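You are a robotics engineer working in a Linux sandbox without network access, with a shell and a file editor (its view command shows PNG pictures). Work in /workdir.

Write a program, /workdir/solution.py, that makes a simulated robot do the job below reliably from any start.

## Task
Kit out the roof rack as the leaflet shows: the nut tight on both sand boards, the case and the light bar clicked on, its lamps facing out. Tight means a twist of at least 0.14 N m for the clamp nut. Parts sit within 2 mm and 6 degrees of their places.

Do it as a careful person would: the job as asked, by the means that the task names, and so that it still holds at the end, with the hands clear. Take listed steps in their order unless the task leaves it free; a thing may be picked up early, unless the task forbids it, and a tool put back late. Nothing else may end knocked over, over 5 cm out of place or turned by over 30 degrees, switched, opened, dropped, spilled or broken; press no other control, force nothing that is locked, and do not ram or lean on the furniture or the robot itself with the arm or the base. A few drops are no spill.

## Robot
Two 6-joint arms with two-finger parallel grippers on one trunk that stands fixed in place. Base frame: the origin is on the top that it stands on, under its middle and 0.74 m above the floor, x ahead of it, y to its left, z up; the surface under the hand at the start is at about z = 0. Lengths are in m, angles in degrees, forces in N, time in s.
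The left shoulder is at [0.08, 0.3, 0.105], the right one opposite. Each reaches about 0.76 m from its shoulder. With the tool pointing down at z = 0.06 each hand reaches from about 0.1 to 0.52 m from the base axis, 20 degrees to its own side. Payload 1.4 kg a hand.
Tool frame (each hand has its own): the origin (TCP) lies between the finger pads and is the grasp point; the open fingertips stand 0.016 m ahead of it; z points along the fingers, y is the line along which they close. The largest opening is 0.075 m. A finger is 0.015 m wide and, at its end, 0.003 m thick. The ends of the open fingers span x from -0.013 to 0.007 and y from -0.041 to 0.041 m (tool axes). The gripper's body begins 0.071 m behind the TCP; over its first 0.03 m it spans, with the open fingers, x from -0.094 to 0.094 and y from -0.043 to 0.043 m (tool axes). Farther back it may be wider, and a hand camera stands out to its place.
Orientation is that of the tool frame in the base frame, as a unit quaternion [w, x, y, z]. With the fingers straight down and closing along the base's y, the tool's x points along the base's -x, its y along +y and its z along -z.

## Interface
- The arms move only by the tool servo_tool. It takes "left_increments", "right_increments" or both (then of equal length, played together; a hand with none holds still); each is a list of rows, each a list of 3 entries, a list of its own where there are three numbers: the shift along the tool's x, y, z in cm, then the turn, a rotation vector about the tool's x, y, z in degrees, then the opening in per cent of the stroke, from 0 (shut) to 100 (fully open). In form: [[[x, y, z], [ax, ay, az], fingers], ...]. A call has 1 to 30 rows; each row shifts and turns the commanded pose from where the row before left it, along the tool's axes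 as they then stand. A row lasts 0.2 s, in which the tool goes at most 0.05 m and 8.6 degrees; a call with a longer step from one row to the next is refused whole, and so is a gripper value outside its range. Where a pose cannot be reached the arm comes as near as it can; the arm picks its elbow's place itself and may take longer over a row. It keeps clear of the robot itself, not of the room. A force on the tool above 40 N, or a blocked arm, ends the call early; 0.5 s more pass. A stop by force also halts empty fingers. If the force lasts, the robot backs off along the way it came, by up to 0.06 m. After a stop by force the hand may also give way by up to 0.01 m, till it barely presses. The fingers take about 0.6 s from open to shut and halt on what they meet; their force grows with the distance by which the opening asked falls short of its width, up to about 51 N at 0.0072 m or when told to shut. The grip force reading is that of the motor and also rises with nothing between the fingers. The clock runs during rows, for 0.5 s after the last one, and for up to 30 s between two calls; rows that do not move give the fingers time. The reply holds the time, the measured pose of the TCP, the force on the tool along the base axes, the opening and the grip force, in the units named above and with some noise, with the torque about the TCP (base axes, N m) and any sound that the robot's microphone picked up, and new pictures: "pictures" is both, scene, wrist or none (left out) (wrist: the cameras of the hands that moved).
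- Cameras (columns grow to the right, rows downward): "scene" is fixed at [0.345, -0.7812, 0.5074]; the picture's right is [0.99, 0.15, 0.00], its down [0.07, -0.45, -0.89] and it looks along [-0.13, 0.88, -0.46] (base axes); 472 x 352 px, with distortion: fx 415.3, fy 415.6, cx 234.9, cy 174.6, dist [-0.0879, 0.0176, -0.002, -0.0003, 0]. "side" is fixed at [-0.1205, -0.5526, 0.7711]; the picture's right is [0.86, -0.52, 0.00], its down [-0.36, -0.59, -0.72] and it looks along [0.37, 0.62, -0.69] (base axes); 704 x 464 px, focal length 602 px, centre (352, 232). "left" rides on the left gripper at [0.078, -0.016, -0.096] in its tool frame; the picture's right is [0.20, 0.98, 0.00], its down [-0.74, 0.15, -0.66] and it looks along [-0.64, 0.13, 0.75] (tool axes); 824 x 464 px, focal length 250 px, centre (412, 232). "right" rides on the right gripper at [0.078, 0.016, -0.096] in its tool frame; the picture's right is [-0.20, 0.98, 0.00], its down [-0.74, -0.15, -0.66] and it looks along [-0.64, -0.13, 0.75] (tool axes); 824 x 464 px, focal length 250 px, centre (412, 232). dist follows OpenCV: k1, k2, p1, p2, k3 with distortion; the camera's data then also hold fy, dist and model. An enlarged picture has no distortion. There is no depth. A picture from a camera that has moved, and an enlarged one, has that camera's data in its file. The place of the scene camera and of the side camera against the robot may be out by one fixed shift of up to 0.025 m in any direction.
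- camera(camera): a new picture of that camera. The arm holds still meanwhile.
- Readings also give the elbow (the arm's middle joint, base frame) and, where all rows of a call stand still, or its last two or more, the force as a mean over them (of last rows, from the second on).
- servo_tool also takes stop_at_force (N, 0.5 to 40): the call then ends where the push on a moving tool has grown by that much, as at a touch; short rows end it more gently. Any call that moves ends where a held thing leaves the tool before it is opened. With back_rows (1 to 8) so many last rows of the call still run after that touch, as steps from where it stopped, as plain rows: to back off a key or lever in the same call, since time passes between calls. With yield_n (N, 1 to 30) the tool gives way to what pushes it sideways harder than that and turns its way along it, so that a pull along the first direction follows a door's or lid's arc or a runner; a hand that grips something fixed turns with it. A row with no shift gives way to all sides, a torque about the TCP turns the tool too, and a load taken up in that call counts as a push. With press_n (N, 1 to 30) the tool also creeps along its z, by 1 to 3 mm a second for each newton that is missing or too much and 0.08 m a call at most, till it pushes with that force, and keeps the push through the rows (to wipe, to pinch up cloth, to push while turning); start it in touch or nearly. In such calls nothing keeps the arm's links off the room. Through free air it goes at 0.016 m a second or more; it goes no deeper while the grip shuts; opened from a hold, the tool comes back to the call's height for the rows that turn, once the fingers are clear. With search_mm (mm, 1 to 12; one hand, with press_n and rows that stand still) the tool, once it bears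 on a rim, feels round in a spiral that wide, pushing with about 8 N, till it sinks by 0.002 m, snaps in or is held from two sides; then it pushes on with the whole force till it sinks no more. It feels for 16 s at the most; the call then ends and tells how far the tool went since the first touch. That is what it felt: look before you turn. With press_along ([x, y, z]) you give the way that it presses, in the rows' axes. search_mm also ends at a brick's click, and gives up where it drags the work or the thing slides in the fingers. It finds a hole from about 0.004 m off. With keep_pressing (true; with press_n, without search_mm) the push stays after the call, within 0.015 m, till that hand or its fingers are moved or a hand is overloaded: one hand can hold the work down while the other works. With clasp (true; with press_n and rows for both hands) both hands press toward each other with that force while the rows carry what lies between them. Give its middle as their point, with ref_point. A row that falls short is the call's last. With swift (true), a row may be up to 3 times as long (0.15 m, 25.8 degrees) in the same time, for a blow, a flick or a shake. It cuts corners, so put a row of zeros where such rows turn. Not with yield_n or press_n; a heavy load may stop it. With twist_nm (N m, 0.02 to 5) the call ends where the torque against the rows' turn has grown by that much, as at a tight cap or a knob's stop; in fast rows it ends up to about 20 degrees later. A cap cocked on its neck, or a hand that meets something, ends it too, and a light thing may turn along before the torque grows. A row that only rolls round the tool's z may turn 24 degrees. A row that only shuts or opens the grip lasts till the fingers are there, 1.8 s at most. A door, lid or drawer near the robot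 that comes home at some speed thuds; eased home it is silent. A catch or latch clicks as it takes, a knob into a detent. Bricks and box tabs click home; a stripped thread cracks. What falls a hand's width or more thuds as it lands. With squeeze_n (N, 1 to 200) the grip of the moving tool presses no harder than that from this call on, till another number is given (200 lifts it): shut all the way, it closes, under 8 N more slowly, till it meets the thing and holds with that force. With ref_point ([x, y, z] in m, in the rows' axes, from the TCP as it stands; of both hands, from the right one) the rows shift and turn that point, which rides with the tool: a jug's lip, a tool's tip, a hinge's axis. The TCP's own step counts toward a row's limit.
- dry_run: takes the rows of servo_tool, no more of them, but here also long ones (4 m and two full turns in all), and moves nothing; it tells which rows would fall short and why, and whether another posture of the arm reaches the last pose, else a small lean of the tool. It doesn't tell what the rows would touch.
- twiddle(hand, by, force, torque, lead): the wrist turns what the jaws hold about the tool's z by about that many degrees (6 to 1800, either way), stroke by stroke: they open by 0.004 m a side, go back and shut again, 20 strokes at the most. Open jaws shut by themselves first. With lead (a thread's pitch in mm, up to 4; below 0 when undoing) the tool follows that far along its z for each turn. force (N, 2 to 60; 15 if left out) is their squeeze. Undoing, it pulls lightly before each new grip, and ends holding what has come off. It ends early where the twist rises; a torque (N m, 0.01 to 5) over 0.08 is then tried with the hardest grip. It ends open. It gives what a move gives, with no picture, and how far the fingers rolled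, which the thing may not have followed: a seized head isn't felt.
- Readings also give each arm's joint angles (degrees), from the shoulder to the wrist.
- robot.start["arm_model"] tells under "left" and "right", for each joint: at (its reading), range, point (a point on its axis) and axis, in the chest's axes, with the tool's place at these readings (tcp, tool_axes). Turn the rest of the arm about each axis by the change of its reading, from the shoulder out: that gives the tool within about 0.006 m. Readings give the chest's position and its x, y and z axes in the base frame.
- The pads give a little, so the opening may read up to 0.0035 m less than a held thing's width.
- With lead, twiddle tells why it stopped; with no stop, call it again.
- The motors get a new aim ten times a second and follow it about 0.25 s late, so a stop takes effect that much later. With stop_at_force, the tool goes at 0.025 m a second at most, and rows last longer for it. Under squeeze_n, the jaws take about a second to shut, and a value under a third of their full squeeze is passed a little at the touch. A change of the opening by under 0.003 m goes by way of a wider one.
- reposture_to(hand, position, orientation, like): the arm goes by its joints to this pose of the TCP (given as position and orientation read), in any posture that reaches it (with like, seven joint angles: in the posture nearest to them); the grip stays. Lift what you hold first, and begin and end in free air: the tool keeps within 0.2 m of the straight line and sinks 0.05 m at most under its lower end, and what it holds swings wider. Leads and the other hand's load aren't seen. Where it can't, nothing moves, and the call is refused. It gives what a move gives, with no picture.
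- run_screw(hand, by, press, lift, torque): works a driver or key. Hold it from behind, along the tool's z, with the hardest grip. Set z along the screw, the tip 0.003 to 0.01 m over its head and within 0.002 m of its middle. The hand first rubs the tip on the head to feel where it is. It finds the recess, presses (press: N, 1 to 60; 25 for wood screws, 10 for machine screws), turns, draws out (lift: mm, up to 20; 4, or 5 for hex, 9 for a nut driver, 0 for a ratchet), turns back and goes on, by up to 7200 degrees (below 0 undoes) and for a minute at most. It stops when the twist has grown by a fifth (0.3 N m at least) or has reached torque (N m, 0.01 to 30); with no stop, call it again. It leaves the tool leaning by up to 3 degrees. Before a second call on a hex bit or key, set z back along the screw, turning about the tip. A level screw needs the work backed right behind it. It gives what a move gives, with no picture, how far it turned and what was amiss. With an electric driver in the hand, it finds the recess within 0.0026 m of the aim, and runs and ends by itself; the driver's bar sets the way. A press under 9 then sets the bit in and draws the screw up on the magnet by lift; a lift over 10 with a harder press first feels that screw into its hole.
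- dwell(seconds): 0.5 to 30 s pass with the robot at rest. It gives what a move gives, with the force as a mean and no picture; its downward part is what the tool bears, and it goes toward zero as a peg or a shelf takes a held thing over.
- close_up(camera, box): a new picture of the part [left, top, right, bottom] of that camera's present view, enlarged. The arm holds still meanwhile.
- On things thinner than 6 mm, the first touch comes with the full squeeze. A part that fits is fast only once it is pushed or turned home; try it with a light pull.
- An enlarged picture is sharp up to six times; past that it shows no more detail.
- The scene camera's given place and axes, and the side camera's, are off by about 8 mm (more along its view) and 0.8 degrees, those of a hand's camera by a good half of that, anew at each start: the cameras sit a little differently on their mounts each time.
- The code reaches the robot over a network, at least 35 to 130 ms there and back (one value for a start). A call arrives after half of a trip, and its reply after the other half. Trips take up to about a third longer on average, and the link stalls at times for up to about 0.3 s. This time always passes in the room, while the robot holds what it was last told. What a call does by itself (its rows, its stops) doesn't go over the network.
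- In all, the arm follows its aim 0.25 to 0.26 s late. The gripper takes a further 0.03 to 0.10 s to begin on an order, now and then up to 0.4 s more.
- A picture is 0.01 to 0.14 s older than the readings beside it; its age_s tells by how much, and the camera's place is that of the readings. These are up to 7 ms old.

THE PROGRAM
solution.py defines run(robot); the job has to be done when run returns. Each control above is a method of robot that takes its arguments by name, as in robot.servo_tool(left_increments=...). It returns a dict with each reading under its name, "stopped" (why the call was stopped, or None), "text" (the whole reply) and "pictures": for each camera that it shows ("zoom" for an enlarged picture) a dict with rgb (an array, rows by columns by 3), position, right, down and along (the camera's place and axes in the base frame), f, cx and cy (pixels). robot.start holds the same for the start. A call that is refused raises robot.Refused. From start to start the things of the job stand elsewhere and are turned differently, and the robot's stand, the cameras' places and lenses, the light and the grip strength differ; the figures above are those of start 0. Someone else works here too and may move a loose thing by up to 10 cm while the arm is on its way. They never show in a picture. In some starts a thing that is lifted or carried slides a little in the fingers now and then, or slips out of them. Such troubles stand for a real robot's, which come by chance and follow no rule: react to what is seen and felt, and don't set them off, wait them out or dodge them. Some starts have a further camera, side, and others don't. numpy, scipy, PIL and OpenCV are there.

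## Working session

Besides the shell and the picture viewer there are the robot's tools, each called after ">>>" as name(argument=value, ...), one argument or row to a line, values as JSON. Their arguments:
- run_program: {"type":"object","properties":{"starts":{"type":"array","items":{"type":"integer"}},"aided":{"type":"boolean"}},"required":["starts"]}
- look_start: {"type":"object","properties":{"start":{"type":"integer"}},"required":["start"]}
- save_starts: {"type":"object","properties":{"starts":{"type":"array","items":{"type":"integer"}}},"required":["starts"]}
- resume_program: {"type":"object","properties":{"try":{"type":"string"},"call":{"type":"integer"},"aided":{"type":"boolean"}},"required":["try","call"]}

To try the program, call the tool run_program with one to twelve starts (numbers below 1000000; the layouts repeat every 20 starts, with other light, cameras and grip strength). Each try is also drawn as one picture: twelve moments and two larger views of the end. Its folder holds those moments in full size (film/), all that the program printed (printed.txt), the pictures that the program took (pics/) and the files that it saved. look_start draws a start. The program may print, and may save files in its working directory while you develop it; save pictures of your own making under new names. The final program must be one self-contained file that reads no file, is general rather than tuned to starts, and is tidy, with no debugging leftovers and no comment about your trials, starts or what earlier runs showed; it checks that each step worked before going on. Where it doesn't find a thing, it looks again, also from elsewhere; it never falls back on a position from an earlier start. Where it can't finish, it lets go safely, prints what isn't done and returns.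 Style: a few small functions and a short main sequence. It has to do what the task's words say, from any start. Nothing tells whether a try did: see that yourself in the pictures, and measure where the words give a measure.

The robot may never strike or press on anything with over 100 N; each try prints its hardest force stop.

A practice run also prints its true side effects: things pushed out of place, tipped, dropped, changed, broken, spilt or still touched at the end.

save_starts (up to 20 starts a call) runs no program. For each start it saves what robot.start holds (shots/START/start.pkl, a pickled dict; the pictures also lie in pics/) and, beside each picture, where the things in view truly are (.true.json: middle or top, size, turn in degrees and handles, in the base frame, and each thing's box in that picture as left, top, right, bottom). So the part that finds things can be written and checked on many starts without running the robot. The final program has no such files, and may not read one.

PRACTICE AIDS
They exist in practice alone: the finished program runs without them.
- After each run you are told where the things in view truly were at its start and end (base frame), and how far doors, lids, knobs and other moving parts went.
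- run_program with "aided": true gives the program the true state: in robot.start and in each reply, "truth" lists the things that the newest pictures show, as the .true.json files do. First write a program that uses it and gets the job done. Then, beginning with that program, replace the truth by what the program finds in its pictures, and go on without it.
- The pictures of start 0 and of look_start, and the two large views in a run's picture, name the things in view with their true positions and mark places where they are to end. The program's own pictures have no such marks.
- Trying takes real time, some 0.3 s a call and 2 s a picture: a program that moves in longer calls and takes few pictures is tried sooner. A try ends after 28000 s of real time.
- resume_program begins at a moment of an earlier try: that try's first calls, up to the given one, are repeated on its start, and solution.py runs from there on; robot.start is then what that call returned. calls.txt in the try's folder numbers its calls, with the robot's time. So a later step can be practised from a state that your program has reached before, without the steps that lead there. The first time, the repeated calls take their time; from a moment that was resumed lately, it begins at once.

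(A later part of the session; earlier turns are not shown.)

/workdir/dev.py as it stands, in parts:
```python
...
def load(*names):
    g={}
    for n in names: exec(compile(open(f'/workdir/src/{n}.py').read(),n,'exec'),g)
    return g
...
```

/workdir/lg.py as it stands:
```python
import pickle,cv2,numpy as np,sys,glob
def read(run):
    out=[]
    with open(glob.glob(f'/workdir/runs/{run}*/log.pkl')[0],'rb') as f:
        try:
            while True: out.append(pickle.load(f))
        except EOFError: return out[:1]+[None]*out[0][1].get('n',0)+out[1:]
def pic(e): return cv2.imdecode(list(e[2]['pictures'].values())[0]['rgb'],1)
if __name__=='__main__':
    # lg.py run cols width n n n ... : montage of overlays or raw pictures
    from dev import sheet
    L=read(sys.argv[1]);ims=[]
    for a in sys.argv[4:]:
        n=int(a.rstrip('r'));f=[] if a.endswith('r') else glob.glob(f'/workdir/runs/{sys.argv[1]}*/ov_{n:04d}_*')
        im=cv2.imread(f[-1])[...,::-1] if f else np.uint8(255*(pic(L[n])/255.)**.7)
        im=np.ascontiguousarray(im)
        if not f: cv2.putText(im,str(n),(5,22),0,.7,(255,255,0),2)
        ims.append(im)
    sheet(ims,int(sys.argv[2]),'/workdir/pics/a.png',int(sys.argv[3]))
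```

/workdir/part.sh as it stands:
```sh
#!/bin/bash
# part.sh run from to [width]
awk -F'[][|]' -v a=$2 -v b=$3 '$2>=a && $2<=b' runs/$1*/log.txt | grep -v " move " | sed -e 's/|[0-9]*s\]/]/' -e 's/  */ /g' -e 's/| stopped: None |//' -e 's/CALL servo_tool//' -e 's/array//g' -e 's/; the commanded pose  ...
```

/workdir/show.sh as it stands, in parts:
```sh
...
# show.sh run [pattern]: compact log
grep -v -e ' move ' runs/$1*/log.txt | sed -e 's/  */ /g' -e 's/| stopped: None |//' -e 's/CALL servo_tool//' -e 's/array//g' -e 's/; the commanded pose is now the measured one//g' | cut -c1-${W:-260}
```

View /workdir/pics/a.png

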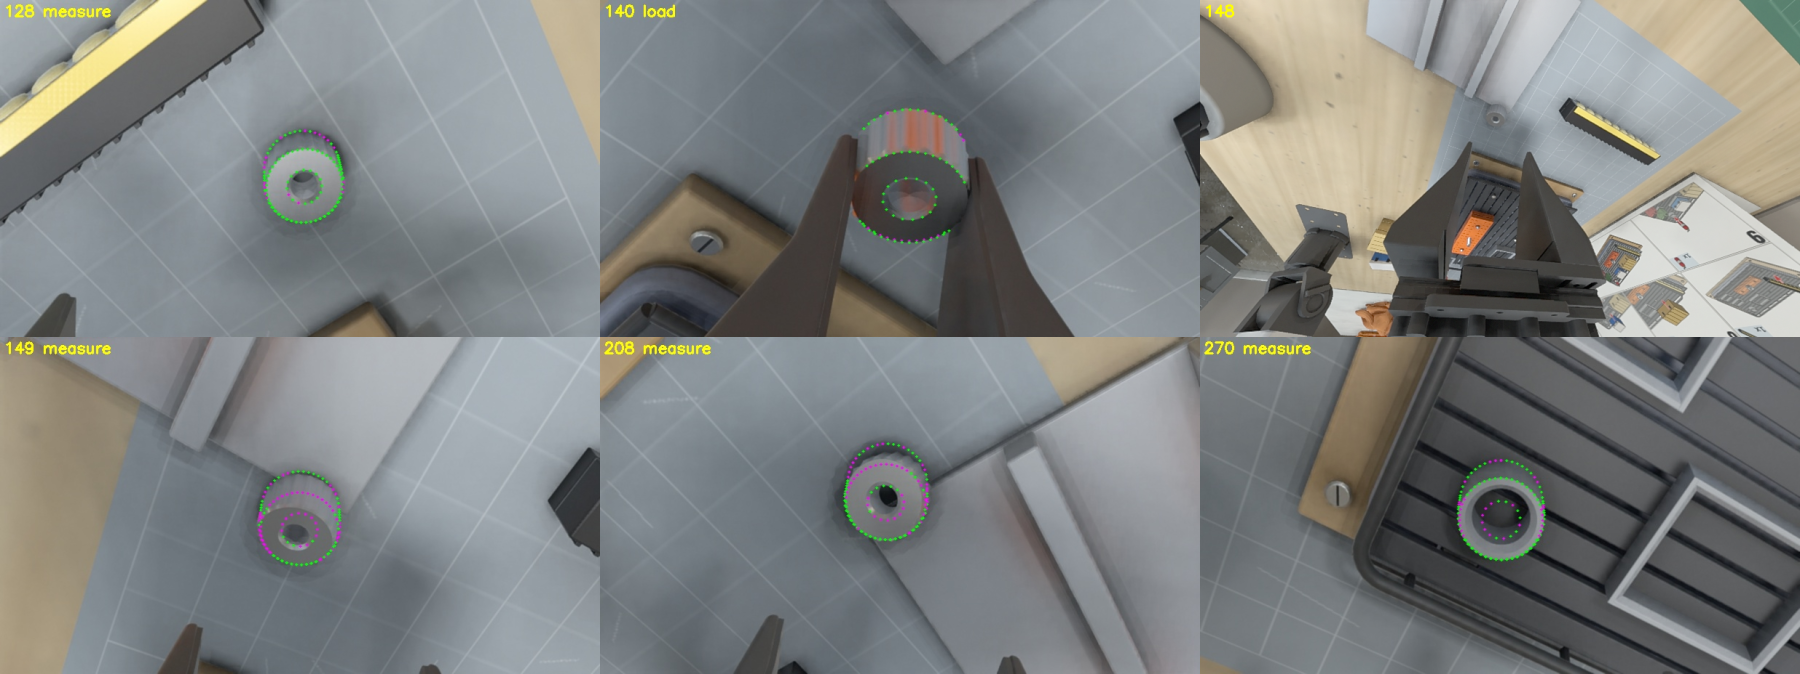

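```bash
cd /workdir && for s in 73 75 77 78; do echo == $s; grep "MOUNT\|PLAN\|  !" runs/026_start$s/log.txt | sed -e 's/array//g' -e 's/  */ /g' -e 's/|[0-9]*s\]/]/' | cut -c1-170; done; python3 - <<'E'
import json,glob
f=glob.glob('/workdir/shots/*/pics/*side.true.json')[0]
d=json.load(open(f))
for t in (d if isinstance(d,list) else d.get('things',d)):
    if 'rest' in str(t): print(t)
E
```

```text
== 73
[56] #### MOUNT first sand board
[59] PLAN first sand board [308.9 123.5 11. -0.1 -0.1 15. ] 23.4 ('left', ([ -2.2, 0. , 17.8, 0. , -12. , 0. ]), ([293.9, -66.7, 34. , -0. , -0. , -90.7]))
[87] #### MOUNT second sand board
[90] PLAN second sand board [293. 180. 10.3 -0.5 -0.2 15. ] 21.2 ('left', ([ -2.2, 0. , 17.8, 0. , -12. , 0. ]), ([293.9, -66.7, 40. , -0. , -0. , -90.7]))
[102] ! travel the second sand board slipped out of the fingers
[102] ! seat the second sand board slipped out of the fingers
[102] #### MOUNT second sand board
[165] PLAN second sand board [292. -65.2 33. -0.6 0.4 89.1] 17.2 ('right', ([-0. , 0. , 17.2, 0. , -0. , 0. ]), ([293.9, -66.7, 40. , 0. , 0. , 89.3]))
[167] ! pick the second sand board is no longer there
[167] #### MOUNT second sand board
[170] PLAN second sand board [292.5 -65.7 36.4 -1.5 0.4 88.7] 16.1 ('left', ([ 2.2, -0. , 17.8, 18.8, -0. , 179. ]), ([293.9, -66.7, 40. , 0. , 0. , 89.3]))
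[204] #### MOUNT second sand board
[268] PLAN second sand board [339.6 192.2 4.2 1.9 9.2 56.4] 17.1 ('left', ([ -4. , 0. , 17.9, 0. , -22. , 0. ]), ([293.9, -66.7, 40. , -0. , -0. , -90.7]))
[296] #### MOUNT second sand board
[304] #### MOUNT clamp nut
[307] PLAN clamp nut [ 453.7 -119.4 -1.7 0.2 -0.1 0.1] 16.8 ('right', ([ -0. , 0. , 18.7, -0. , -0. , -60. ]), ([293.9, -66.7, 46. , 0. , 0. , 29.3]))
[461] #### MOUNT light bar
[466] PLAN light bar [ 468.5 80.2 -1.5 0.6 -0.5 -101.2] 22.4 ('left', ([ -2.2, 0. , 25.3, 0. , -12. , 0. ]), ([337. , 24.7, 30. , 0. , 0. , -0.7]))
[497] #### MOUNT cargo case
[501] PLAN cargo case [ 407.9 -308.9 -3.2 -0. 1. 95.9] 23.1 ('right', ([ 2.2, -0. , 29.3, 18.8, -0. , 179. ]), ([372. , -42.4, 30. , -0. , -0. , -90.7]))
[526] #### MOUNT cool box
[530] PLAN cool box [ 213.8 -314. -0.2 0.2 0.3 71.5] 22.8 ('right', ([-0. , 0. , 31.7, 0. , -0. , 0. ]), ([ 371.3, -123.6, 30. , 0. , 0. , 89.3]))
[565] #### MOUNT green jerry can
[568] PLAN green jerry can [ 389.2 -454.5 0.3 -0.1 1.5 110.5] 24.3 ('right', ([ 0. , 0. , 35.7, -0. , -0. , -90. ]), ([ 328.6, -181.1, 30. , 0. , 0. , 89.3]))
[603] #### MOUNT red jerry can
[606] PLAN red jerry can [ 164.2 -157.3 1.8 0.3 0.4 -12.6] 25.4 ('right', ([-0. , 0. , 35.7, 0. , -0. , 0. ]), ([ 284.6, -180.6, 30. , 0. , 0. , 89.3]))
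[630] #### MOUNT extinguisher
[634] PLAN extinguisher [ 184.9 -210.9 -0.9 0.1 -0.3 128.1] 24.6 ('right', ([ 0. , 0. , 33.7, -0. , -0. , -150. ]), ([ 382.6, -185.7, 30. , -0. , -0. , -90.7]))
== 75
[56] #### MOUNT first sand board
[59] PLAN first sand board [259.7 174.5 10.2 0.6 -1. 10.7] 23.4 ('left', ([ -2.2, 0. , 17.8, 0. , -12. , 0. ]), ([296.2, -65.6, 34. , -0. , -0. , -90.2]))
[89] #### MOUNT second sand board
[92] PLAN second sand board [270.4 117.8 11.7 -0.4 -0.1 10.2] 21.2 ('right', ([ -2.2, 0. , 17.8, 0. , -12. , 0. ]), ([296.2, -65.6, 40. , 0. , 0. , 89.8]))
[193] ! seat the second sand board is not seen in the fingers
[201] #### MOUNT second sand board
[204] PLAN second sand board [ 431.4 -267.1 -4.2 2.5 -0.9 -179.5] -3.6 ('right', ([ 9.7, -0. , 19.6, 66. , -0. , 167.5]), ([296.2, -65.6, 40. , -0. , -0. , -90.2]))
[236] #### MOUNT clamp nut
[299] PLAN clamp nut [473.9 97.8 -2. 0.6 -0.1 -1.4] 11.4 ('left', ([ 0. , 0. , 18.7, -0. , -0. , -120. ]), ([296.2, -65.6, 46. , 0. , 0. , 179.8]))
[457] #### MOUNT light bar
[463] PLAN light bar [204.5 245.8 -1.3 0.5 0.2 0.9] 16.7 ('left', ([-0. , 0. , 24.7, 0. , -0. , 0. ]), ([338.6, 26.1, 30. , 0. , 0. , -0.2]))
[497] #### MOUNT cargo case
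[501] PLAN cargo case [ 420.8 -348.5 -1.1 0.1 -0.1 -18.5] 23.7 ('right', ([ -2.2, 0. , 29.3, 0. , -12. , 0. ]), ([374.1, -40.7, 30. , 0. , 0. , 89.8]))
[541] #### MOUNT cool box
[544] PLAN cool box [ 218.9 -288.4 -1.7 -0.9 -0.1 -66.2] 22.6 ('right', ([-0. , 0. , 31.7, 0. , -0. , 0. ]), ([ 374. , -121.9, 30. , 0. , 0. , 89.8]))
[571] #### MOUNT green jerry can
[574] PLAN green jerry can [ 138.6 -65.9 1.1 -0.2 0.7 -127. ] 23.2 ('right', ([ 0. , -0. , 35.7, 0. , -0. , 180. ]), ([ 331.8, -179.7, 30. , 0. , 0. , 89.8]))
[599] #### MOUNT red jerry can
[602] PLAN red jerry can [ 204.9 -393. -0.3 -0.8 0.6 -9.8] 24.1 ('right', ([ 0. , 0. , 35.7, -0. , -0. , -90. ]), ([ 287.8, -179.6, 30. , 0. , 0. , 89.8]))
[639] #### MOUNT extinguisher
[642] PLAN extinguisher [ 251.9 -371.4 -1. -0.3 -1. -140.9] 24.1 ('right', ([ 0. , -0. , 33.7, 0. , -0. , 180. ]), ([ 385.8, -183.9, 30. , -0. , -0. , -90.2]))
== 77
[88] #### MOUNT first sand board
[91] PLAN first sand board [198.1 366. 12.5 0.2 -0.1 11.8] 20.3 ('left', ([ 2.2, 0. , 17.8, 0. , 12. , 0. ]), ([281.7, 90.9, 34. , 0. , 0. , -88.5]))
[116] #### MOUNT second sand board
[120] PLAN second sand board [210.6 308.6 10.6 0.3 -1.3 12.4] 19.6 ('left', ([ 2.2, 0. , 17.8, 0. , 12. , 0. ]), ([281.7, 90.9, 40. , 0. , 0. , -88.5]))
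[147] #### MOUNT clamp nut
[150] PLAN clamp nut [407.5 384.3 0.1 0.1 -0.1 0.3] 20.2 ('left', ([-0. , 0. , 18.7, 0. , -0. , 0. ]), ([281.7, 90.9, 46. , 0. , 0. , -58.5]))
[152] ! pick the clamp nut is no longer there
[152] #### MOUNT clamp nut
[155] PLAN clamp nut [373.5 331.2 0.3 0.2 0. 1.6] 20.4 ('left', ([-0. , -0. , 18.7, 0. , -0. , 30. ]), ([281.7, 90.9, 46. , 0. , 0. , -88.5]))
[312] #### MOUNT light bar
[315] PLAN light bar [546.5 394. 4. -0. -0.6 169.5] 14.5 ('left', ([ 2.2, -0. , 25.3, 18.8, -0. , 179. ]), ([410., 312., 0., 0., 0., 120.]))
[340] #### MOUNT light bar
[343] PLAN light bar [412.5 311.2 2. -0.3 -0.5 119.7] 20.5 ('left', ([-0. , 0. , 24.7, 0. , -0. , 0. ]), ([321.4, 183.9, 30. , 0. , 0. , 1.5]))
[373] #### MOUNT cargo case
[376] PLAN cargo case [112. 88.3 -0.5 -0.3 0.1 142.3] 22.9 ('left', ([ 0. , -0. , 28.7, 0. , -0. , 180. ]), ([358.8, 118.1, 30. , 0. , 0. , 91.5]))
[399] #### MOUNT cool box
[403] PLAN cool box [ 327.5 -142.6 0.3 -0. 0.3 -166.5] 22.1 ('right', ([ 4. , -0. , 32.4, 34.3, -0. , 176.7]), ([361.2, 37. , 30. , 0. , 0. , -88.5]))
[502] #### MOUNT green jerry can
[505] PLAN green jerry can [ 233.6 -122.5 1.2 -0.3 -0.6 -85. ] 18.7 ('left', ([ 0. , 0. , 35.7, -0. , -0. , -90. ]), ([320.8, -22.1, 30. , 0. , 0. , 91.5]))
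[534] #### MOUNT red jerry can
[537] PLAN red jerry can [170.2 10.1 1.6 -0.2 0.3 124.4] 23.9 ('right', ([-0. , 0. , 35.7, 0. , -0. , 0. ]), ([276.8, -23.3, 30. , 0. , 0. , 91.5]))
[603] #### MOUNT extinguisher
[607] PLAN extinguisher [ 190.4 -209.4 -0. 0.1 0.1 120.9] 22.5 ('right', ([ 0. , 0. , 33.7, -0. , -0. , -120. ]), ([374.8, -24.7, 30. , 0. , 0. , -88.5]))
== 78
[56] #### MOUNT first sand board
[59] PLAN first sand board [252.8 380.6 12.7 -0.7 -0.5 168.8] 25.8 ('left', ([ 0. , -0. , 17.2, 0. , -0. , 180. ]), ([247.9, 86.7, 34. , 0. , 0. , 90.4]))
[89] #### MOUNT second sand board
[92] PLAN second sand board [240.8 323.3 12.6 -0.7 -0.8 168.8] 19.9 ('left', ([ 0. , -0. , 17.2, 0. , -0. , 180. ]), ([247.9, 86.7, 40. , 0. , 0. , 90.4]))
[120] #### MOUNT second sand board
[127] #### MOUNT clamp nut
[130] PLAN clamp nut [371.3 352.6 -0. -0.5 0.2 -1.1] 19.2 ('left', ([-0. , 0. , 18.7, 0. , -0. , 0. ]), ([247.9, 86.7, 46. , 0. , 0. , -89.6]))
[280] #### MOUNT light bar
[283] PLAN light bar [526.1 379. 2.4 0. -0.3 127.4] 15.9 ('left', ([ 2.2, 0. , 25.3, 0. , 12. , 0. ]), ([289.4, 178.9, 30. , 0. , 0. , 0.4]))
[285] ! pick the light bar is no longer there
[285] #### MOUNT light bar
[289] PLAN light bar [526.7 380.2 5.9 -1.5 -3. 127.2] 13.0 ('left', ([ 2.2, 0. , 25.3, 0. , 12. , 0. ]), ([289.4, 178.9, 30. , 0. , 0. , 0.4]))
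[292] ! pick the light bar is no longer there
[292] #### MOUNT light bar
[295] PLAN light bar [528.4 377.5 2.9 -0.5 0. 127.1] 14.4 ('left', ([ 4. , -0. , 25.4, 34.3, -0. , 176.7]), ([ 446., 276., 0., -0., -0., -120.]))
[318] #### MOUNT light bar
[321] PLAN light bar [ 444.2 273.4 0.2 0.4 0. -120.1] 22.0 ('left', ([-0. , 0. , 24.7, 0. , -0. , 0. ]), ([289.4, 178.9, 30. , 0. , 0. , 0.4]))
[353] #### MOUNT cargo case
[357] PLAN cargo case [ 420. -146.1 -5.5 0.1 -0.2 135.6] 21.8 ('right', ([ 4. , -0. , 29.4, 34.3, -0. , 176.7]), ([325.5, 112.4, 30. , 0. , 0. , -89.6]))
[391] #### MOUNT cool box
[395] PLAN cool box [102.8 -14.7 3.9 0.4 1.2 -49.3] 18.3 ('left', ([-0. , 0. , 31.7, 0. , -0. , 0. ]), ([326.3, 31.2, 30. , 0. , 0. , -89.6]))
[430] #### MOUNT green jerry can
[434] PLAN green jerry can [434.7 -41.4 -1.1 -0.2 -0.7 99.5] 22.4 ('right', ([ 0. , 2.2, 36.3, -9.4, -9.4, -89.6]), ([284.7, -27.1, 30. , 0. , 0. , 90.4]))
[460] #### MOUNT red jerry can
[465] PLAN red jerry can [141.4 208.1 0. 0.4 0. 140.4] 13.8 ('right', ([ -5.3, 0. , 36.3, 0. , -30. , 0. ]), ([240.7, -27.4, 30. , 0. , 0. , 90.4]))
[494] #### MOUNT extinguisher
[498] PLAN extinguisher [ 110.2 -177.3 -0.6 0.5 0.1 117.5] 16.1 ('right', ([ 3.5, 2. , 34.4, -5.8, 21.5, 29.6]), ([338.7, -30.7, 30. , 0. , 0. , -89.6]))
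[502] ! pick the right arm would meet the robot
[502] #### MOUNT extinguisher
[506] PLAN extinguisher [ 110. -175.7 -0.3 0.9 -0.1 114.4] 13.0 ('right', ([ -1.1, -1.9, 34.3, 12.6, 7.3, -119.5]), ([338.7, -30.7, 30. , 0. , 0. , -89.6]))
[511] ! pick the right arm would meet the robot
[511] #### MOUNT extinguisher
[515] PLAN extinguisher [ 109.3 -178.8 -1.1 0.3 0.6 117. ] 16.3 ('right', ([ 0. , 0. , 33.7, -0. , -0. , -90. ]), ([ 158., -120., 0., 0., 0., 60.]))
[532] #### MOUNT extinguisher
[535] PLAN extinguisher [ 158.3 -119. -2.3 0.5 0.4 43.5] 23.3 ('right', ([-0. , -2.2, 34.3, 9.4, -9.4, 89.6]), ([338.7, -30.7, 30. , 0. , 0. , -89.6]))
{'name': 'board rest', 'centre': [0.263, 0.276, 0.007], 'size': [0.132, 0.1, 0.014], 'yaw': 10.0, 'tilt': 0, 'foot_top_z': [0.0, 0.014], 'box': [246, 305, 296, 351]}
```

```bash
cd /workdir && ./part.sh 026_start73 90 304 135 | grep -v "dry_run\|^ [a-z]" 
```

```text
[90] measure share 0.82 n 122 seen 0.93 [293. 180. 10.3 -0.5 -0.2 15. ] True
[90] = inspect left
[90] PLAN second sand board [293. 180. 10.3 -0.5 -0.2 15. ] 21.2 ('left', ([ -2.2, 0. , 17.8, 0. , -12. , 0. ]), ([293.9, -66.7, 40. , 
[92] measure share 0.95 n 117 seen 1.00 [292.7 180. 10.6 0.4 0.6 15.2] True
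[92] off [ -2.7 2.5 -10.6 0.3 -0.2 0.2]
[97] measure share 0.91 n 107 seen 1.00 [292.5 179.6 10.7 0.8 0.7 15.1] True
[97] off [ 0.1 1.3 0.2 -0.1 -0. -0.1]
[99]  {'squeeze_n': 30} t 189.6 [([0.2885, 0.1846, 0.0295], [-0.1, 0.2, 2.0], 0.03, 39.2)]  
[101] load share 0.89 n 85 seen 0.76 tool in part [ -1.7 0.1 17. -0.6 -12.1 0. ] w 31.5
[101] = pick 
[102]  {} t 194.4 [([0.3094, 0.1038, 0.1671], [1.7, -1.4, 0.8], 0.01, 13.0)] | stopped: stopped in row 12 (left hand): the held thing l
[102] ! travel the second sand board slipped out of the fingers
[102] ! seat the second sand board slipped out of the fingers
[102] #### MOUNT second sand board
[105] measure share 0.00 n 1 seen 1.00 [310.3 99.2 30.4 0. 0.4 0.3] False
[105] = inspect 
[165] measure share 0.91 n 85 seen 0.58 [292. -65.2 33. -0.6 0.4 89.1] True
[165] = inspect right
[165] PLAN second sand board [292. -65.2 33. -0.6 0.4 89.1] 17.2 ('right', ([-0. , 0. , 17.2, 0. , -0. , 0. ]), ([293.9, -66.7, 40. , 0
[167] measure share 1.00 n 19 seen 0.11 [293.3 -63.1 34.1 0.2 0.2 89.6] False
[167] ! pick the second sand board is no longer there
[167] #### MOUNT second sand board
[170] measure share 0.97 n 81 seen 0.53 [292.5 -65.7 36.4 -1.5 0.4 88.7] True
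[170] = inspect right
[170] PLAN second sand board [292.5 -65.7 36.4 -1.5 0.4 88.7] 16.1 ('left', ([ 2.2, -0. , 17.8, 18.8, -0. , 179. ]), ([293.9, -66.7, 40
[173] measure share 0.95 n 53 seen 0.45 [292.3 -66.2 36.3 -0.3 0.3 89.1] True
[173] off [ -2.1 4.1 -10.7 -0.2 0.4 -0.6]
[178] measure share 1.00 n 63 seen 0.52 [293.1 -65.8 35.3 -0.3 0.6 89.2] True
[178] off [ 0.3 -1. -1.1 0. 0.2 0. ]
[180]  {'squeeze_n': 30} t 342.9 [([0.2922, -0.0599, 0.0569], [-0.5, -0.1, 2.3], 0.0, -33.7)]  
[182] load share 0.95 n 67 seen 0.59 tool in part [ 4.5 -0. 18.9 18.2 0. 178.9] w 31.3
[182] = pick 
[184] load share 0.96 n 79 seen 0.68 tool in part [ 4.6 -0.1 19. 18.3 -0. 178.9] w 31.3
[185] rack share 0.91 n 385 seen 0.43 [-0.9 0.2 1.2 0. 0.5 0.2] LOAD AT [ 3.2 1.2 27.2 0.9 -1.8 -0.1]
[185] off [ 3.2 1.2 6.2 0.9 -1.8 -0.1]
[190] load share 0.97 n 79 seen 0.67 tool in part [ 4.6 -0. 19. 18.4 0.1 178.9] w 31.3
[191] rack share 0.91 n 359 seen 0.40 [-1. 0.6 0.5 0.1 0.4 0.2] LOAD AT [ 0.8 -0.5 22.1 -0.3 0.2 0.2]
[191] off [ 0.8 -0.5 1.1 -0.3 0.2 0.2]
[195] off [ 0.3 0. 0.2 0.3 -0.1 -0. ]
[196]  {'press_n': 5} t 367.3 [([0.2936, -0.0591, 0.0568], [2.1, -4.4, 6.9], 0.03, -33.7)]  
[197] load share 0.81 n 30 seen 0.27 tool in part [ 1.7 -0.1 19.1 -15.9 -0.2 -179.3] w 31.3
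[198] rack share 0.84 n 339 seen 0.45 [-1.1 1. 0.3 -0. 0.5 0.1] LOAD AT [ 3.4 -0.3 -5.4 0.5 1.4 -0.1]
[198] = seat 
[199]  {'press_n': 1} t 370.5 [([0.2937, -0.059, 0.0569], [0.8, -3.1, 4.4], 0.04, -33.7)]  
[203] rack share 0.86 n 416 seen 0.55 [-1.1 1.1 0.7 0.1 0.4 0.2]
[204] measure share 1.00 n 81 seen 0.69 [293.4 -65.7 36. -0.1 0.4 89.4] True
[204] off [ 2.1 -0.6 -4.7 0.2 -0.1 -0.1]
[204] = sits False
[204] #### MOUNT second sand board
[208] measure share 1.00 n 27 seen 0.18 [293. -63.7 35.3 0.8 -0.8 89.6] False
[208] = inspect 
[268] measure share 0.98 n 149 seen 1.00 [339.6 192.2 4.2 1.9 9.2 56.4] True
[268] = inspect left
[268] PLAN second sand board [339.6 192.2 4.2 1.9 9.2 56.4] 17.1 ('left', ([ -4. , 0. , 17.9, 0. , -22. , 0. ]), ([293.9, -66.7, 40. , 
[270] measure share 0.87 n 89 seen 1.00 [338.8 190.3 6. 3.6 11.2 55.7] True
[270] off [-0.3 1.4 -8.9 3. -0.1 -2.3]
[274] measure share 0.94 n 92 seen 1.00 [338.6 190.8 6.4 3.6 10.9 55.8] True
[274] off [ 0.3 -1.3 0.1 0. 0.2 0.1]
[276]  {'squeeze_n': 30} t 505.2 [([0.3374, 0.1912, 0.026], [-1.1, -0.1, 1.2], 0.04, 76.1)]  
[278] load share 0.89 n 73 seen 0.76 tool in part [ -3.9 -0.1 16.8 0.3 -21.9 0.2] w 31.5
[278] = pick 
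[280] load share 0.92 n 57 seen 0.58 tool in part [ -3.5 -0. 16.4 0.5 -22.1 0. ] w 31.5
[281] rack share 0.95 n 328 seen 0.38 [ 1.7 -0.9 0.4 -0.1 -0.6 0.2] LOAD AT [-0. 2.6 43.4 0.8 0.5 0.4]
[281] off [-0. 2.6 22.4 0.8 0.5 0.4]
[286] load share 0.96 n 67 seen 0.69 tool in part [ -3.4 -0.1 16.3 0.8 -22. -0. ] w 31.5
[287] rack share 0.96 n 328 seen 0.39 [ 1.6 -0.9 0.4 -0.1 -0.6 0.3] LOAD AT [-0.2 0.2 22. -0.2 -0.1 -0.1]
[287] off [-0.2 0.2 1. -0.2 -0.1 -0.1]
[287] off [-0.2 0.2 1. -0.2 -0.1 -0.1]
[288]  {'press_n': 5} t 525.5 [([0.2934, -0.0608, 0.0605], [2.0, -2.2, 6.2], 0.05, -33.9)]  
[289] load share 0.95 n 48 seen 0.54 tool in part [ -3.7 -0.1 16.4 0.6 -22. -0. ] w 31.5
[290] rack share 0.89 n 331 seen 0.47 [ 1.8 -1. -0.1 0.1 -0.5 0.3] LOAD AT [-1. 0.5 2.3 -0.1 -0.4 0. ]
[290] = seat 
[291]  {'press_n': 1} t 527.9 [([0.2934, -0.0608, 0.0606], [0.6, -1.2, 5.0], 0.07, -33.9)]  
[295] rack share 0.88 n 381 seen 0.55 [ 2.1 -1.4 0.7 0. -0.6 0.2]
[296] measure share 0.96 n 74 seen 0.82 [292.5 -66.5 42.1 0.4 -0.1 -90.2] True
[296] off [-2.3 0. 1.4 0.3 0.7 0.3]
[296] = sits False
[296] #### MOUNT second sand board
[300] measure share 0.80 n 81 seen 0.63 [290.4 -65.2 42. 1.9 -1.8 89.7] True
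[300] = inspect right
[301] rack share 0.91 n 724 seen 0.65 [ 1.1 2.6 0.1 0.2 -0.2 0.2]
[302] measure share 0.84 n 81 seen 0.60 [290.5 -65.4 40.3 0.6 -0.3 89.6] True
[302] off [ 0.2 0.8 0.1 0. -0.4 0. ]
[302] = sits True
[303] rack share 0.91 n 724 seen 0.65 [ 1.1 2.6 0.2 0.2 -0.2 0.2]
[304] measure share 0.84 n 81 seen 0.60 [290.5 -65.4 40.3 0.6 -0.3 89.6] True
[304] off [ 0.2 0.8 0.2 0. -0.4 0.1]
[304] = sits True
[304] #### MOUNT clamp nut
```

```bash
cd /workdir && ./part.sh 026_start75 92 300 135 | grep -v "dry_run\|^ [a-z]" 
```

```text
[92] measure share 0.87 n 133 seen 0.98 [270.4 117.8 11.7 -0.4 -0.1 10.2] True
[92] = inspect left
[92] PLAN second sand board [270.4 117.8 11.7 -0.4 -0.1 10.2] 21.2 ('right', ([ -2.2, 0. , 17.8, 0. , -12. , 0. ]), ([296.2, -65.6, 40.
[95] measure share 0.97 n 114 seen 1.00 [270. 119.5 19.6 -0. 0. 10.2] True
[95] off [-0.4 -6.2 1.6 0.5 0.6 0.4]
[99] measure share 0.95 n 113 seen 1.00 [271.1 119. 18.6 0.6 0.1 10.1] True
[99] off [ 0.1 1.4 -2.3 -0. -0.1 -0. ]
[101]  {'squeeze_n': 30} t 197.1 [([0.2659, 0.1138, 0.0303], [0.8, 0.5, 2.6], -0.02, 50.9)]  
[103] load share 0.91 n 84 seen 0.74 tool in part [ -1.3 0.2 14.8 -0.5 -11.8 -0.1] w 31.7
[103] = pick 
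[105] load share 0.92 n 62 seen 0.54 tool in part [ -1.4 0.4 15.3 -0.6 -11.5 -0.4] w 31.7
[106] rack share 0.93 n 399 seen 0.41 [ 1.3 1.2 0.8 0.1 -0.5 0. ] LOAD AT [ 1.1 -2.2 35. -0. 0.2 -0.1]
[106] off [ 1.1 -2.2 14. -0. 0.2 -0.1]
[109] load share 0.86 n 69 seen 0.67 tool in part [ 0.1 -0. 13.6 -1. -12.1 0. ] w 31.7
[110] rack share 0.96 n 411 seen 0.42 [ 1.2 1.5 0.6 0.1 -0.5 0.1] LOAD AT [-2.1 1.3 23.4 0.8 0.5 -0.6]
[110] off [-2.1 1.3 2.4 0.8 0.5 -0.6]
[111] off [ 0.4 -0.3 -0.9 -0. 0.3 0. ]
[112]  {'press_n': 5} t 212.8 [([0.2907, -0.0686, 0.056], [0.8, 3.2, 8.4], -0.02, -43.8)]  
[113] load share 0.99 n 70 seen 0.60 tool in part [ 0.1 -0. 13.6 -1.1 -12. 0. ] w 31.7
[114] rack share 0.93 n 394 seen 0.43 [ 1.7 1.4 0.4 0.1 -0.5 0.1] LOAD AT [-0.4 0.4 4.5 -0. 0.1 -0. ]
[115]  {'press_n': 10} t 216.4 [([0.2906, -0.0686, 0.0556], [0.0, 2.9, 11.3], 0.04, -43.8)]  
[116] load share 0.98 n 70 seen 0.61 tool in part [ 0.1 -0. 13.6 -1.1 -12.1 0. ] w 31.7
[117] rack share 0.93 n 395 seen 0.43 [ 1.6 1.7 0.2 0. -0.5 0.1] LOAD AT [-0.4 0.4 4.2 -0.2 -0.1 -0. ]
[118]  {'press_n': 16} t 220.0 [([0.2904, -0.0682, 0.0548], [-0.1, -0.4, 17.3], 0.02, -43.8)]  
[119] load share 0.99 n 70 seen 0.61 tool in part [ 0.1 0. 13.6 -1.1 -12.1 -0. ] w 31.7
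[120] rack share 0.91 n 386 seen 0.44 [ 1.7 1.5 -0. 0.1 -0.4 0.1] LOAD AT [-0.4 0.4 3.9 -0.7 -0.6 -0. ]
[121]  {'press_n': 1} t 222.2 [([0.2904, -0.0685, 0.0554], [-4.0, -2.4, 7.2], 0.01, -43.8)]  
[124] load share 0.89 n 72 seen 0.68 tool in part [ 0.7 -0.2 12.9 -1.2 -12.5 0.2] w 31.7
[125] rack share 0.96 n 404 seen 0.41 [ 1.4 1.4 0.9 0.1 -0.5 0.1] LOAD AT [-2.2 1.5 27.5 0.4 0.8 -0.2]
[125] off [-2.2 1.5 6.5 0.4 0.8 -0.2]
[130] load share 0.79 n 62 seen 0.68 tool in part [ 2. -0.7 11.6 -1.6 -13.2 0.5] w 31.7
[131] rack share 0.92 n 369 seen 0.40 [ 1.5 1.1 0.9 0.1 -0.4 0. ] LOAD AT [-1.5 1.3 21.7 0.4 0.8 -0.1]
[131] off [-1.5 1.3 0.7 0.4 0.8 -0.1]
[137] off [-0.6 -0.3 0.3 -0.1 0.1 -0.2]
[138]  {'press_n': 5} t 245.5 [([0.2919, -0.0669, 0.069], [1.6, 2.5, 6.9], -0.06, -44.0)]  
[139] load share 0.76 n 62 seen 0.71 tool in part [ 4.9 -1.4 9.7 -1.6 -13.3 0.6] w 31.7
[140] rack share 0.90 n 355 seen 0.40 [ 1.8 1.1 0.5 0.1 -0.4 -0. ] LOAD AT [-3.7 0.6 21.6 -0.2 0.1 -0.4]
[141]  {'press_n': 1} t 252.7 [([0.2922, -0.0668, 0.0691], [1.5, 2.7, 5.1], -0.01, -44.0)]  
[144] load share 0.79 n 52 seen 0.54 tool in part [ 2.7 -1.1 10.9 -1.3 -13.5 0.4] w 31.7
[145] rack share 0.93 n 368 seen 0.40 [ 1.5 1. 0.9 0.1 -0.5 -0. ] LOAD AT [-2.1 -0. 29.2 -0.4 0.4 -0.3]
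[145] off [-2.1 -0. 8.2 -0.4 0.4 -0.3]
[149] load share 0.78 n 66 seen 0.76 tool in part [ 4.2 -1.8 9.2 -1.1 -14.4 0.8] w 31.7
[150] rack share 0.91 n 355 seen 0.40 [ 1.5 1.1 0.4 0. -0.4 -0. ] LOAD AT [-1.6 1. 24.6 0.1 1. -0.4]
[150] off [-1.6 1. 3.6 0.1 1. -0.4]
[156] off [ 1. -0.1 1.2 -0.3 -0.3 -0.1]
[157] load share 0.77 n 65 seen 0.77 tool in part [ 7.3 -2.5 7.5 -1. -14.5 0.8] w 31.7
[158] rack share 0.91 n 345 seen 0.40 [ 1.6 1. 0.4 0. -0.4 -0. ] LOAD AT [-1.8 0.9 24.2 -0.4 -0.2 -0.2]
[158] off [-1.8 0.9 3.2 -0.4 -0.2 -0.2]
[164] off [-0.2 0.3 2.5 0.1 0. 0.1]
[165]  {'press_n': 5} t 284.3 [([0.2942, -0.0593, 0.0692], [-1.7, -1.0, 9.1], 0.0, -44.5)]  
[166] load share 0.76 n 63 seen 0.77 tool in part [ 9.6 -3.1 6.2 -1. -15.4 0.9] w 31.7
[167] rack share 0.89 n 339 seen 0.40 [ 2. 1.4 -0.1 0.1 -0.4 -0. ] LOAD AT [-1.4 -0. 25.5 0. 1. -0.2]
[168]  {'press_n': 10} t 289.7 [([0.2947, -0.059, 0.0685], [-1.2, -0.3, 12.8], 0.01, -44.5)]  
[169] load share 0.78 n 65 seen 0.78 tool in part [ 13. -3.7 4.8 -1.1 -16.4 0.8] w 31.7
[170] rack share 0.95 n 332 seen 0.38 [ 2.1 1.3 -0.1 0.1 -0.4 0. ] LOAD AT [-4.3 -0.2 26.5 -0.1 1.7 -0.1]
[171]  {'press_n': 1} t 294.0 [([0.2956, -0.0588, 0.0686], [-4.1, -1.1, 5.9], -0.05, -44.5)]  
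[172] load share 0.73 n 61 seen 0.78 tool in part [ 14.3 -4. 4.1 -1.1 -16.9 0.8] w 31.7
[173] rack share 0.96 n 332 seen 0.37 [ 1.8 1.2 0.2 0.1 -0.4 0. ] LOAD AT [-7.6 0. 27.5 -0.2 2.2 -0.2]
[173] off [-7.6 0. 6.5 -0.2 2.2 -0.2]
[180] load share 0.71 n 41 seen 0.78 tool in part [ 12.3 -3.8 6.3 -1.1 -32.2 1.2] w 31.4
[181] rack share 0.94 n 298 seen 0.37 [ 1.1 0.9 0.4 -0.1 -0.2 -0.1] LOAD AT [ 8.4 -0.6 21.4 -0.2 13.8 0.1]
[181] off [ 8.4 -0.6 0.4 -0.2 13.8 0.1]
[183] load share 0.77 n 42 seen 0.78 tool in part [ 9.2 -3.2 7.5 -0.8 -33.8 0.9] w 31.4
[184] rack share 0.90 n 264 seen 0.41 [ 1.5 1. -0. -0.1 -0.2 0. ] LOAD AT [ 2.4 -0.2 21.3 0.8 1.5 0.2]
[184] off [ 2.4 -0.2 0.3 0.8 1.5 0.2]
[185] off [ 0.1 -0.6 -0.1 -0.2 -0.1 0. ]
[186]  {'press_n': 5} t 322.3 [([0.2952, -0.0556, 0.0653], [0.0, 0.9, 7.3], -0.06, -47.6)]  
[187] load share 0.70 n 38 seen 0.78 tool in part [ 10.9 -3.5 7. -0.8 -33.9 0.9] w 31.4
[188] rack share 0.92 n 257 seen 0.42 [ 1.6 1.2 -0. -0.1 -0.2 0.1] LOAD AT [ 0.8 -0.8 21.7 -0.2 -0.1 -0.1]
[189]  {'press_n': 10} t 330.3 [([0.296, -0.0551, 0.0643], [0.4, 1.3, 10.6], -0.06, -47.6)]  
[190] load share 0.70 n 45 seen 0.78 tool in part [ 14.5 -3.9 12.2 -1.1 -28. 1.4] w 31.4
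[191] rack share 0.92 n 257 seen 0.43 [ 1.5 0.9 0. -0.1 -0.2 0. ] LOAD AT [-0.6 -1.2 14. -0.1 -6.7 -0.3]
[192]  {'press_n': 16} t 338.1 [([0.3036, -0.042, 0.0568], [0.0, 0.3, 14.7], -0.03, -47.6)]  
[193] load share 0.63 n 28 seen 0.79 tool in part [ 14.5 -3.9 12.2 -1.1 -28. 1.4] w 31.4
[193] ! seat the second sand board is not seen in the fingers
[195] load share 0.54 n 27 seen 0.82 tool in part [ 14.5 -3.9 12.2 -1.1 -28. 1.4] w 31.4
[197]  {'press_n': 3} t 356.6 [([0.4264, -0.2691, 0.0253], [0.1, 0.1, 4.1], -0.05, 3.0)]  
[198]  {'press_n': 1} t 357.9 [([0.4265, -0.2691, 0.0253], [-0.3, 0.8, 3.6], -0.1, 3.0)]  
[201] = set_aside 
[201] = put_down 
[201] #### MOUNT second sand board
[204] measure share 0.95 n 150 seen 1.00 [ 431.4 -267.1 -4.2 2.5 -0.9 -179.5] True
[204] = inspect right
[204] PLAN second sand board [ 431.4 -267.1 -4.2 2.5 -0.9 -179.5] -3.6 ('right', ([ 9.7, -0. , 19.6, 66. , -0. , 167.5]), ([296.2, -65.
[206] measure share 0.84 n 55 seen 1.00 [ 435.2 -270.2 -1.5 0.2 -0.1 -179.5] True
[206] off [ 5.1 5.9 -10.6 -1.2 0.3 -0.6]
[209] measure share 0.85 n 56 seen 1.00 [ 432.4 -269.9 -1. 0.5 -0.5 -179.5] True
[209] off [-1.6 -1.5 2.3 0.2 -0.1 0.2]
[211] measure share 0.88 n 57 seen 1.00 [ 431.7 -269.9 -0.6 0.3 -0.7 -179.6] True
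[211] off [-0. -0.3 1.6 -0.2 0. -0. ]
[213]  {'squeeze_n': 30} t 384.4 [([0.4139, -0.2706, 0.0121], [-1.8, 0.4, 1.0], -0.04, 3.0)]  
[215] load share 0.79 n 44 seen 0.74 tool in part [ 14.2 0. 18.3 65.1 -0.1 167.7] w 31.2
[215] = pick 
[217] load share 0.81 n 38 seen 0.66 tool in part [ 14.3 0.1 18.3 65.1 0.2 167.7] w 31.2
[218] rack share 0.92 n 277 seen 0.46 [-3.6 -2.5 0.1 -0. 0.4 0.4] LOAD AT [ 4.8 0.1 34.9 0.2 -1.1 -1.2]
[218] off [ 4.8 0.1 13.9 0.2 -1.1 -1.2]
[221] load share 0.82 n 38 seen 0.69 tool in part [ 13.8 0. 18.2 65.1 -0.1 167.7] w 31.2
[222] rack share 0.90 n 268 seen 0.47 [-2.3 -1.2 0.3 0. 0.4 0.1] LOAD AT [-1.2 -0.7 21.9 -0.3 0. 0.4]
[222] off [-1.2 -0.7 0.9 -0.3 0. 0.4]
[227] off [ 0.6 -0.2 -0.6 -0.4 -0.2 -0.1]
[228]  {'press_n': 5} t 406.7 [([0.2905, -0.0796, 0.0549], [0.8, -0.7, 7.0], -0.03, -50.9)]  
[229] load share 0.94 n 15 seen 0.41 tool in part [ 13.9 0.1 18. 65.4 -0.4 167.6] w 31.2
[230] rack share 0.72 n 219 seen 0.55 [-2.7 -1.4 0.3 -0.1 0.4 0.1] LOAD AT [ 0.6 -0.2 -0.1 -0.5 -0.2 -0.2]
[230] = seat 
[231]  {'press_n': 1} t 411.6 [([0.2907, -0.0797, 0.055], [-0.5, -0.6, 4.4], -0.03, -51.0)]  
[235] rack share 0.88 n 287 seen 0.53 [-3.1 -2.2 0.7 -0. 0.4 0.3]
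[236] measure share 1.00 n 38 seen 0.73 [294.7 -63. 40.7 -0.2 0.2 -90.4] True
[236] off [ 0.5 0.7 -0. -0.3 -0.4 -0.4]
[236] = sits True
[236] #### MOUNT clamp nut
[240] measure share 0.67 n 70 seen 1.00 [474.5 100.3 3.3 0.1 0.4 -1.3] False
[240] = inspect 
[299] measure share 0.85 n 88 seen 1.00 [473.9 97.8 -2. 0.6 -0.1 -1.4] True
[299] = inspect left
[299] PLAN clamp nut [473.9 97.8 -2. 0.6 -0.1 -1.4] 11.4 ('left', ([ 0. , 0. , 18.7, -0. , -0. , -120. ]), ([296.2, -65.6, 46. , 0. , 0
```

```bash
cd /workdir && python3 lg.py 026_start75 4 480 103 105 109 113 119 124 130 139 157 169 190 240
```

```text
(no output)
```

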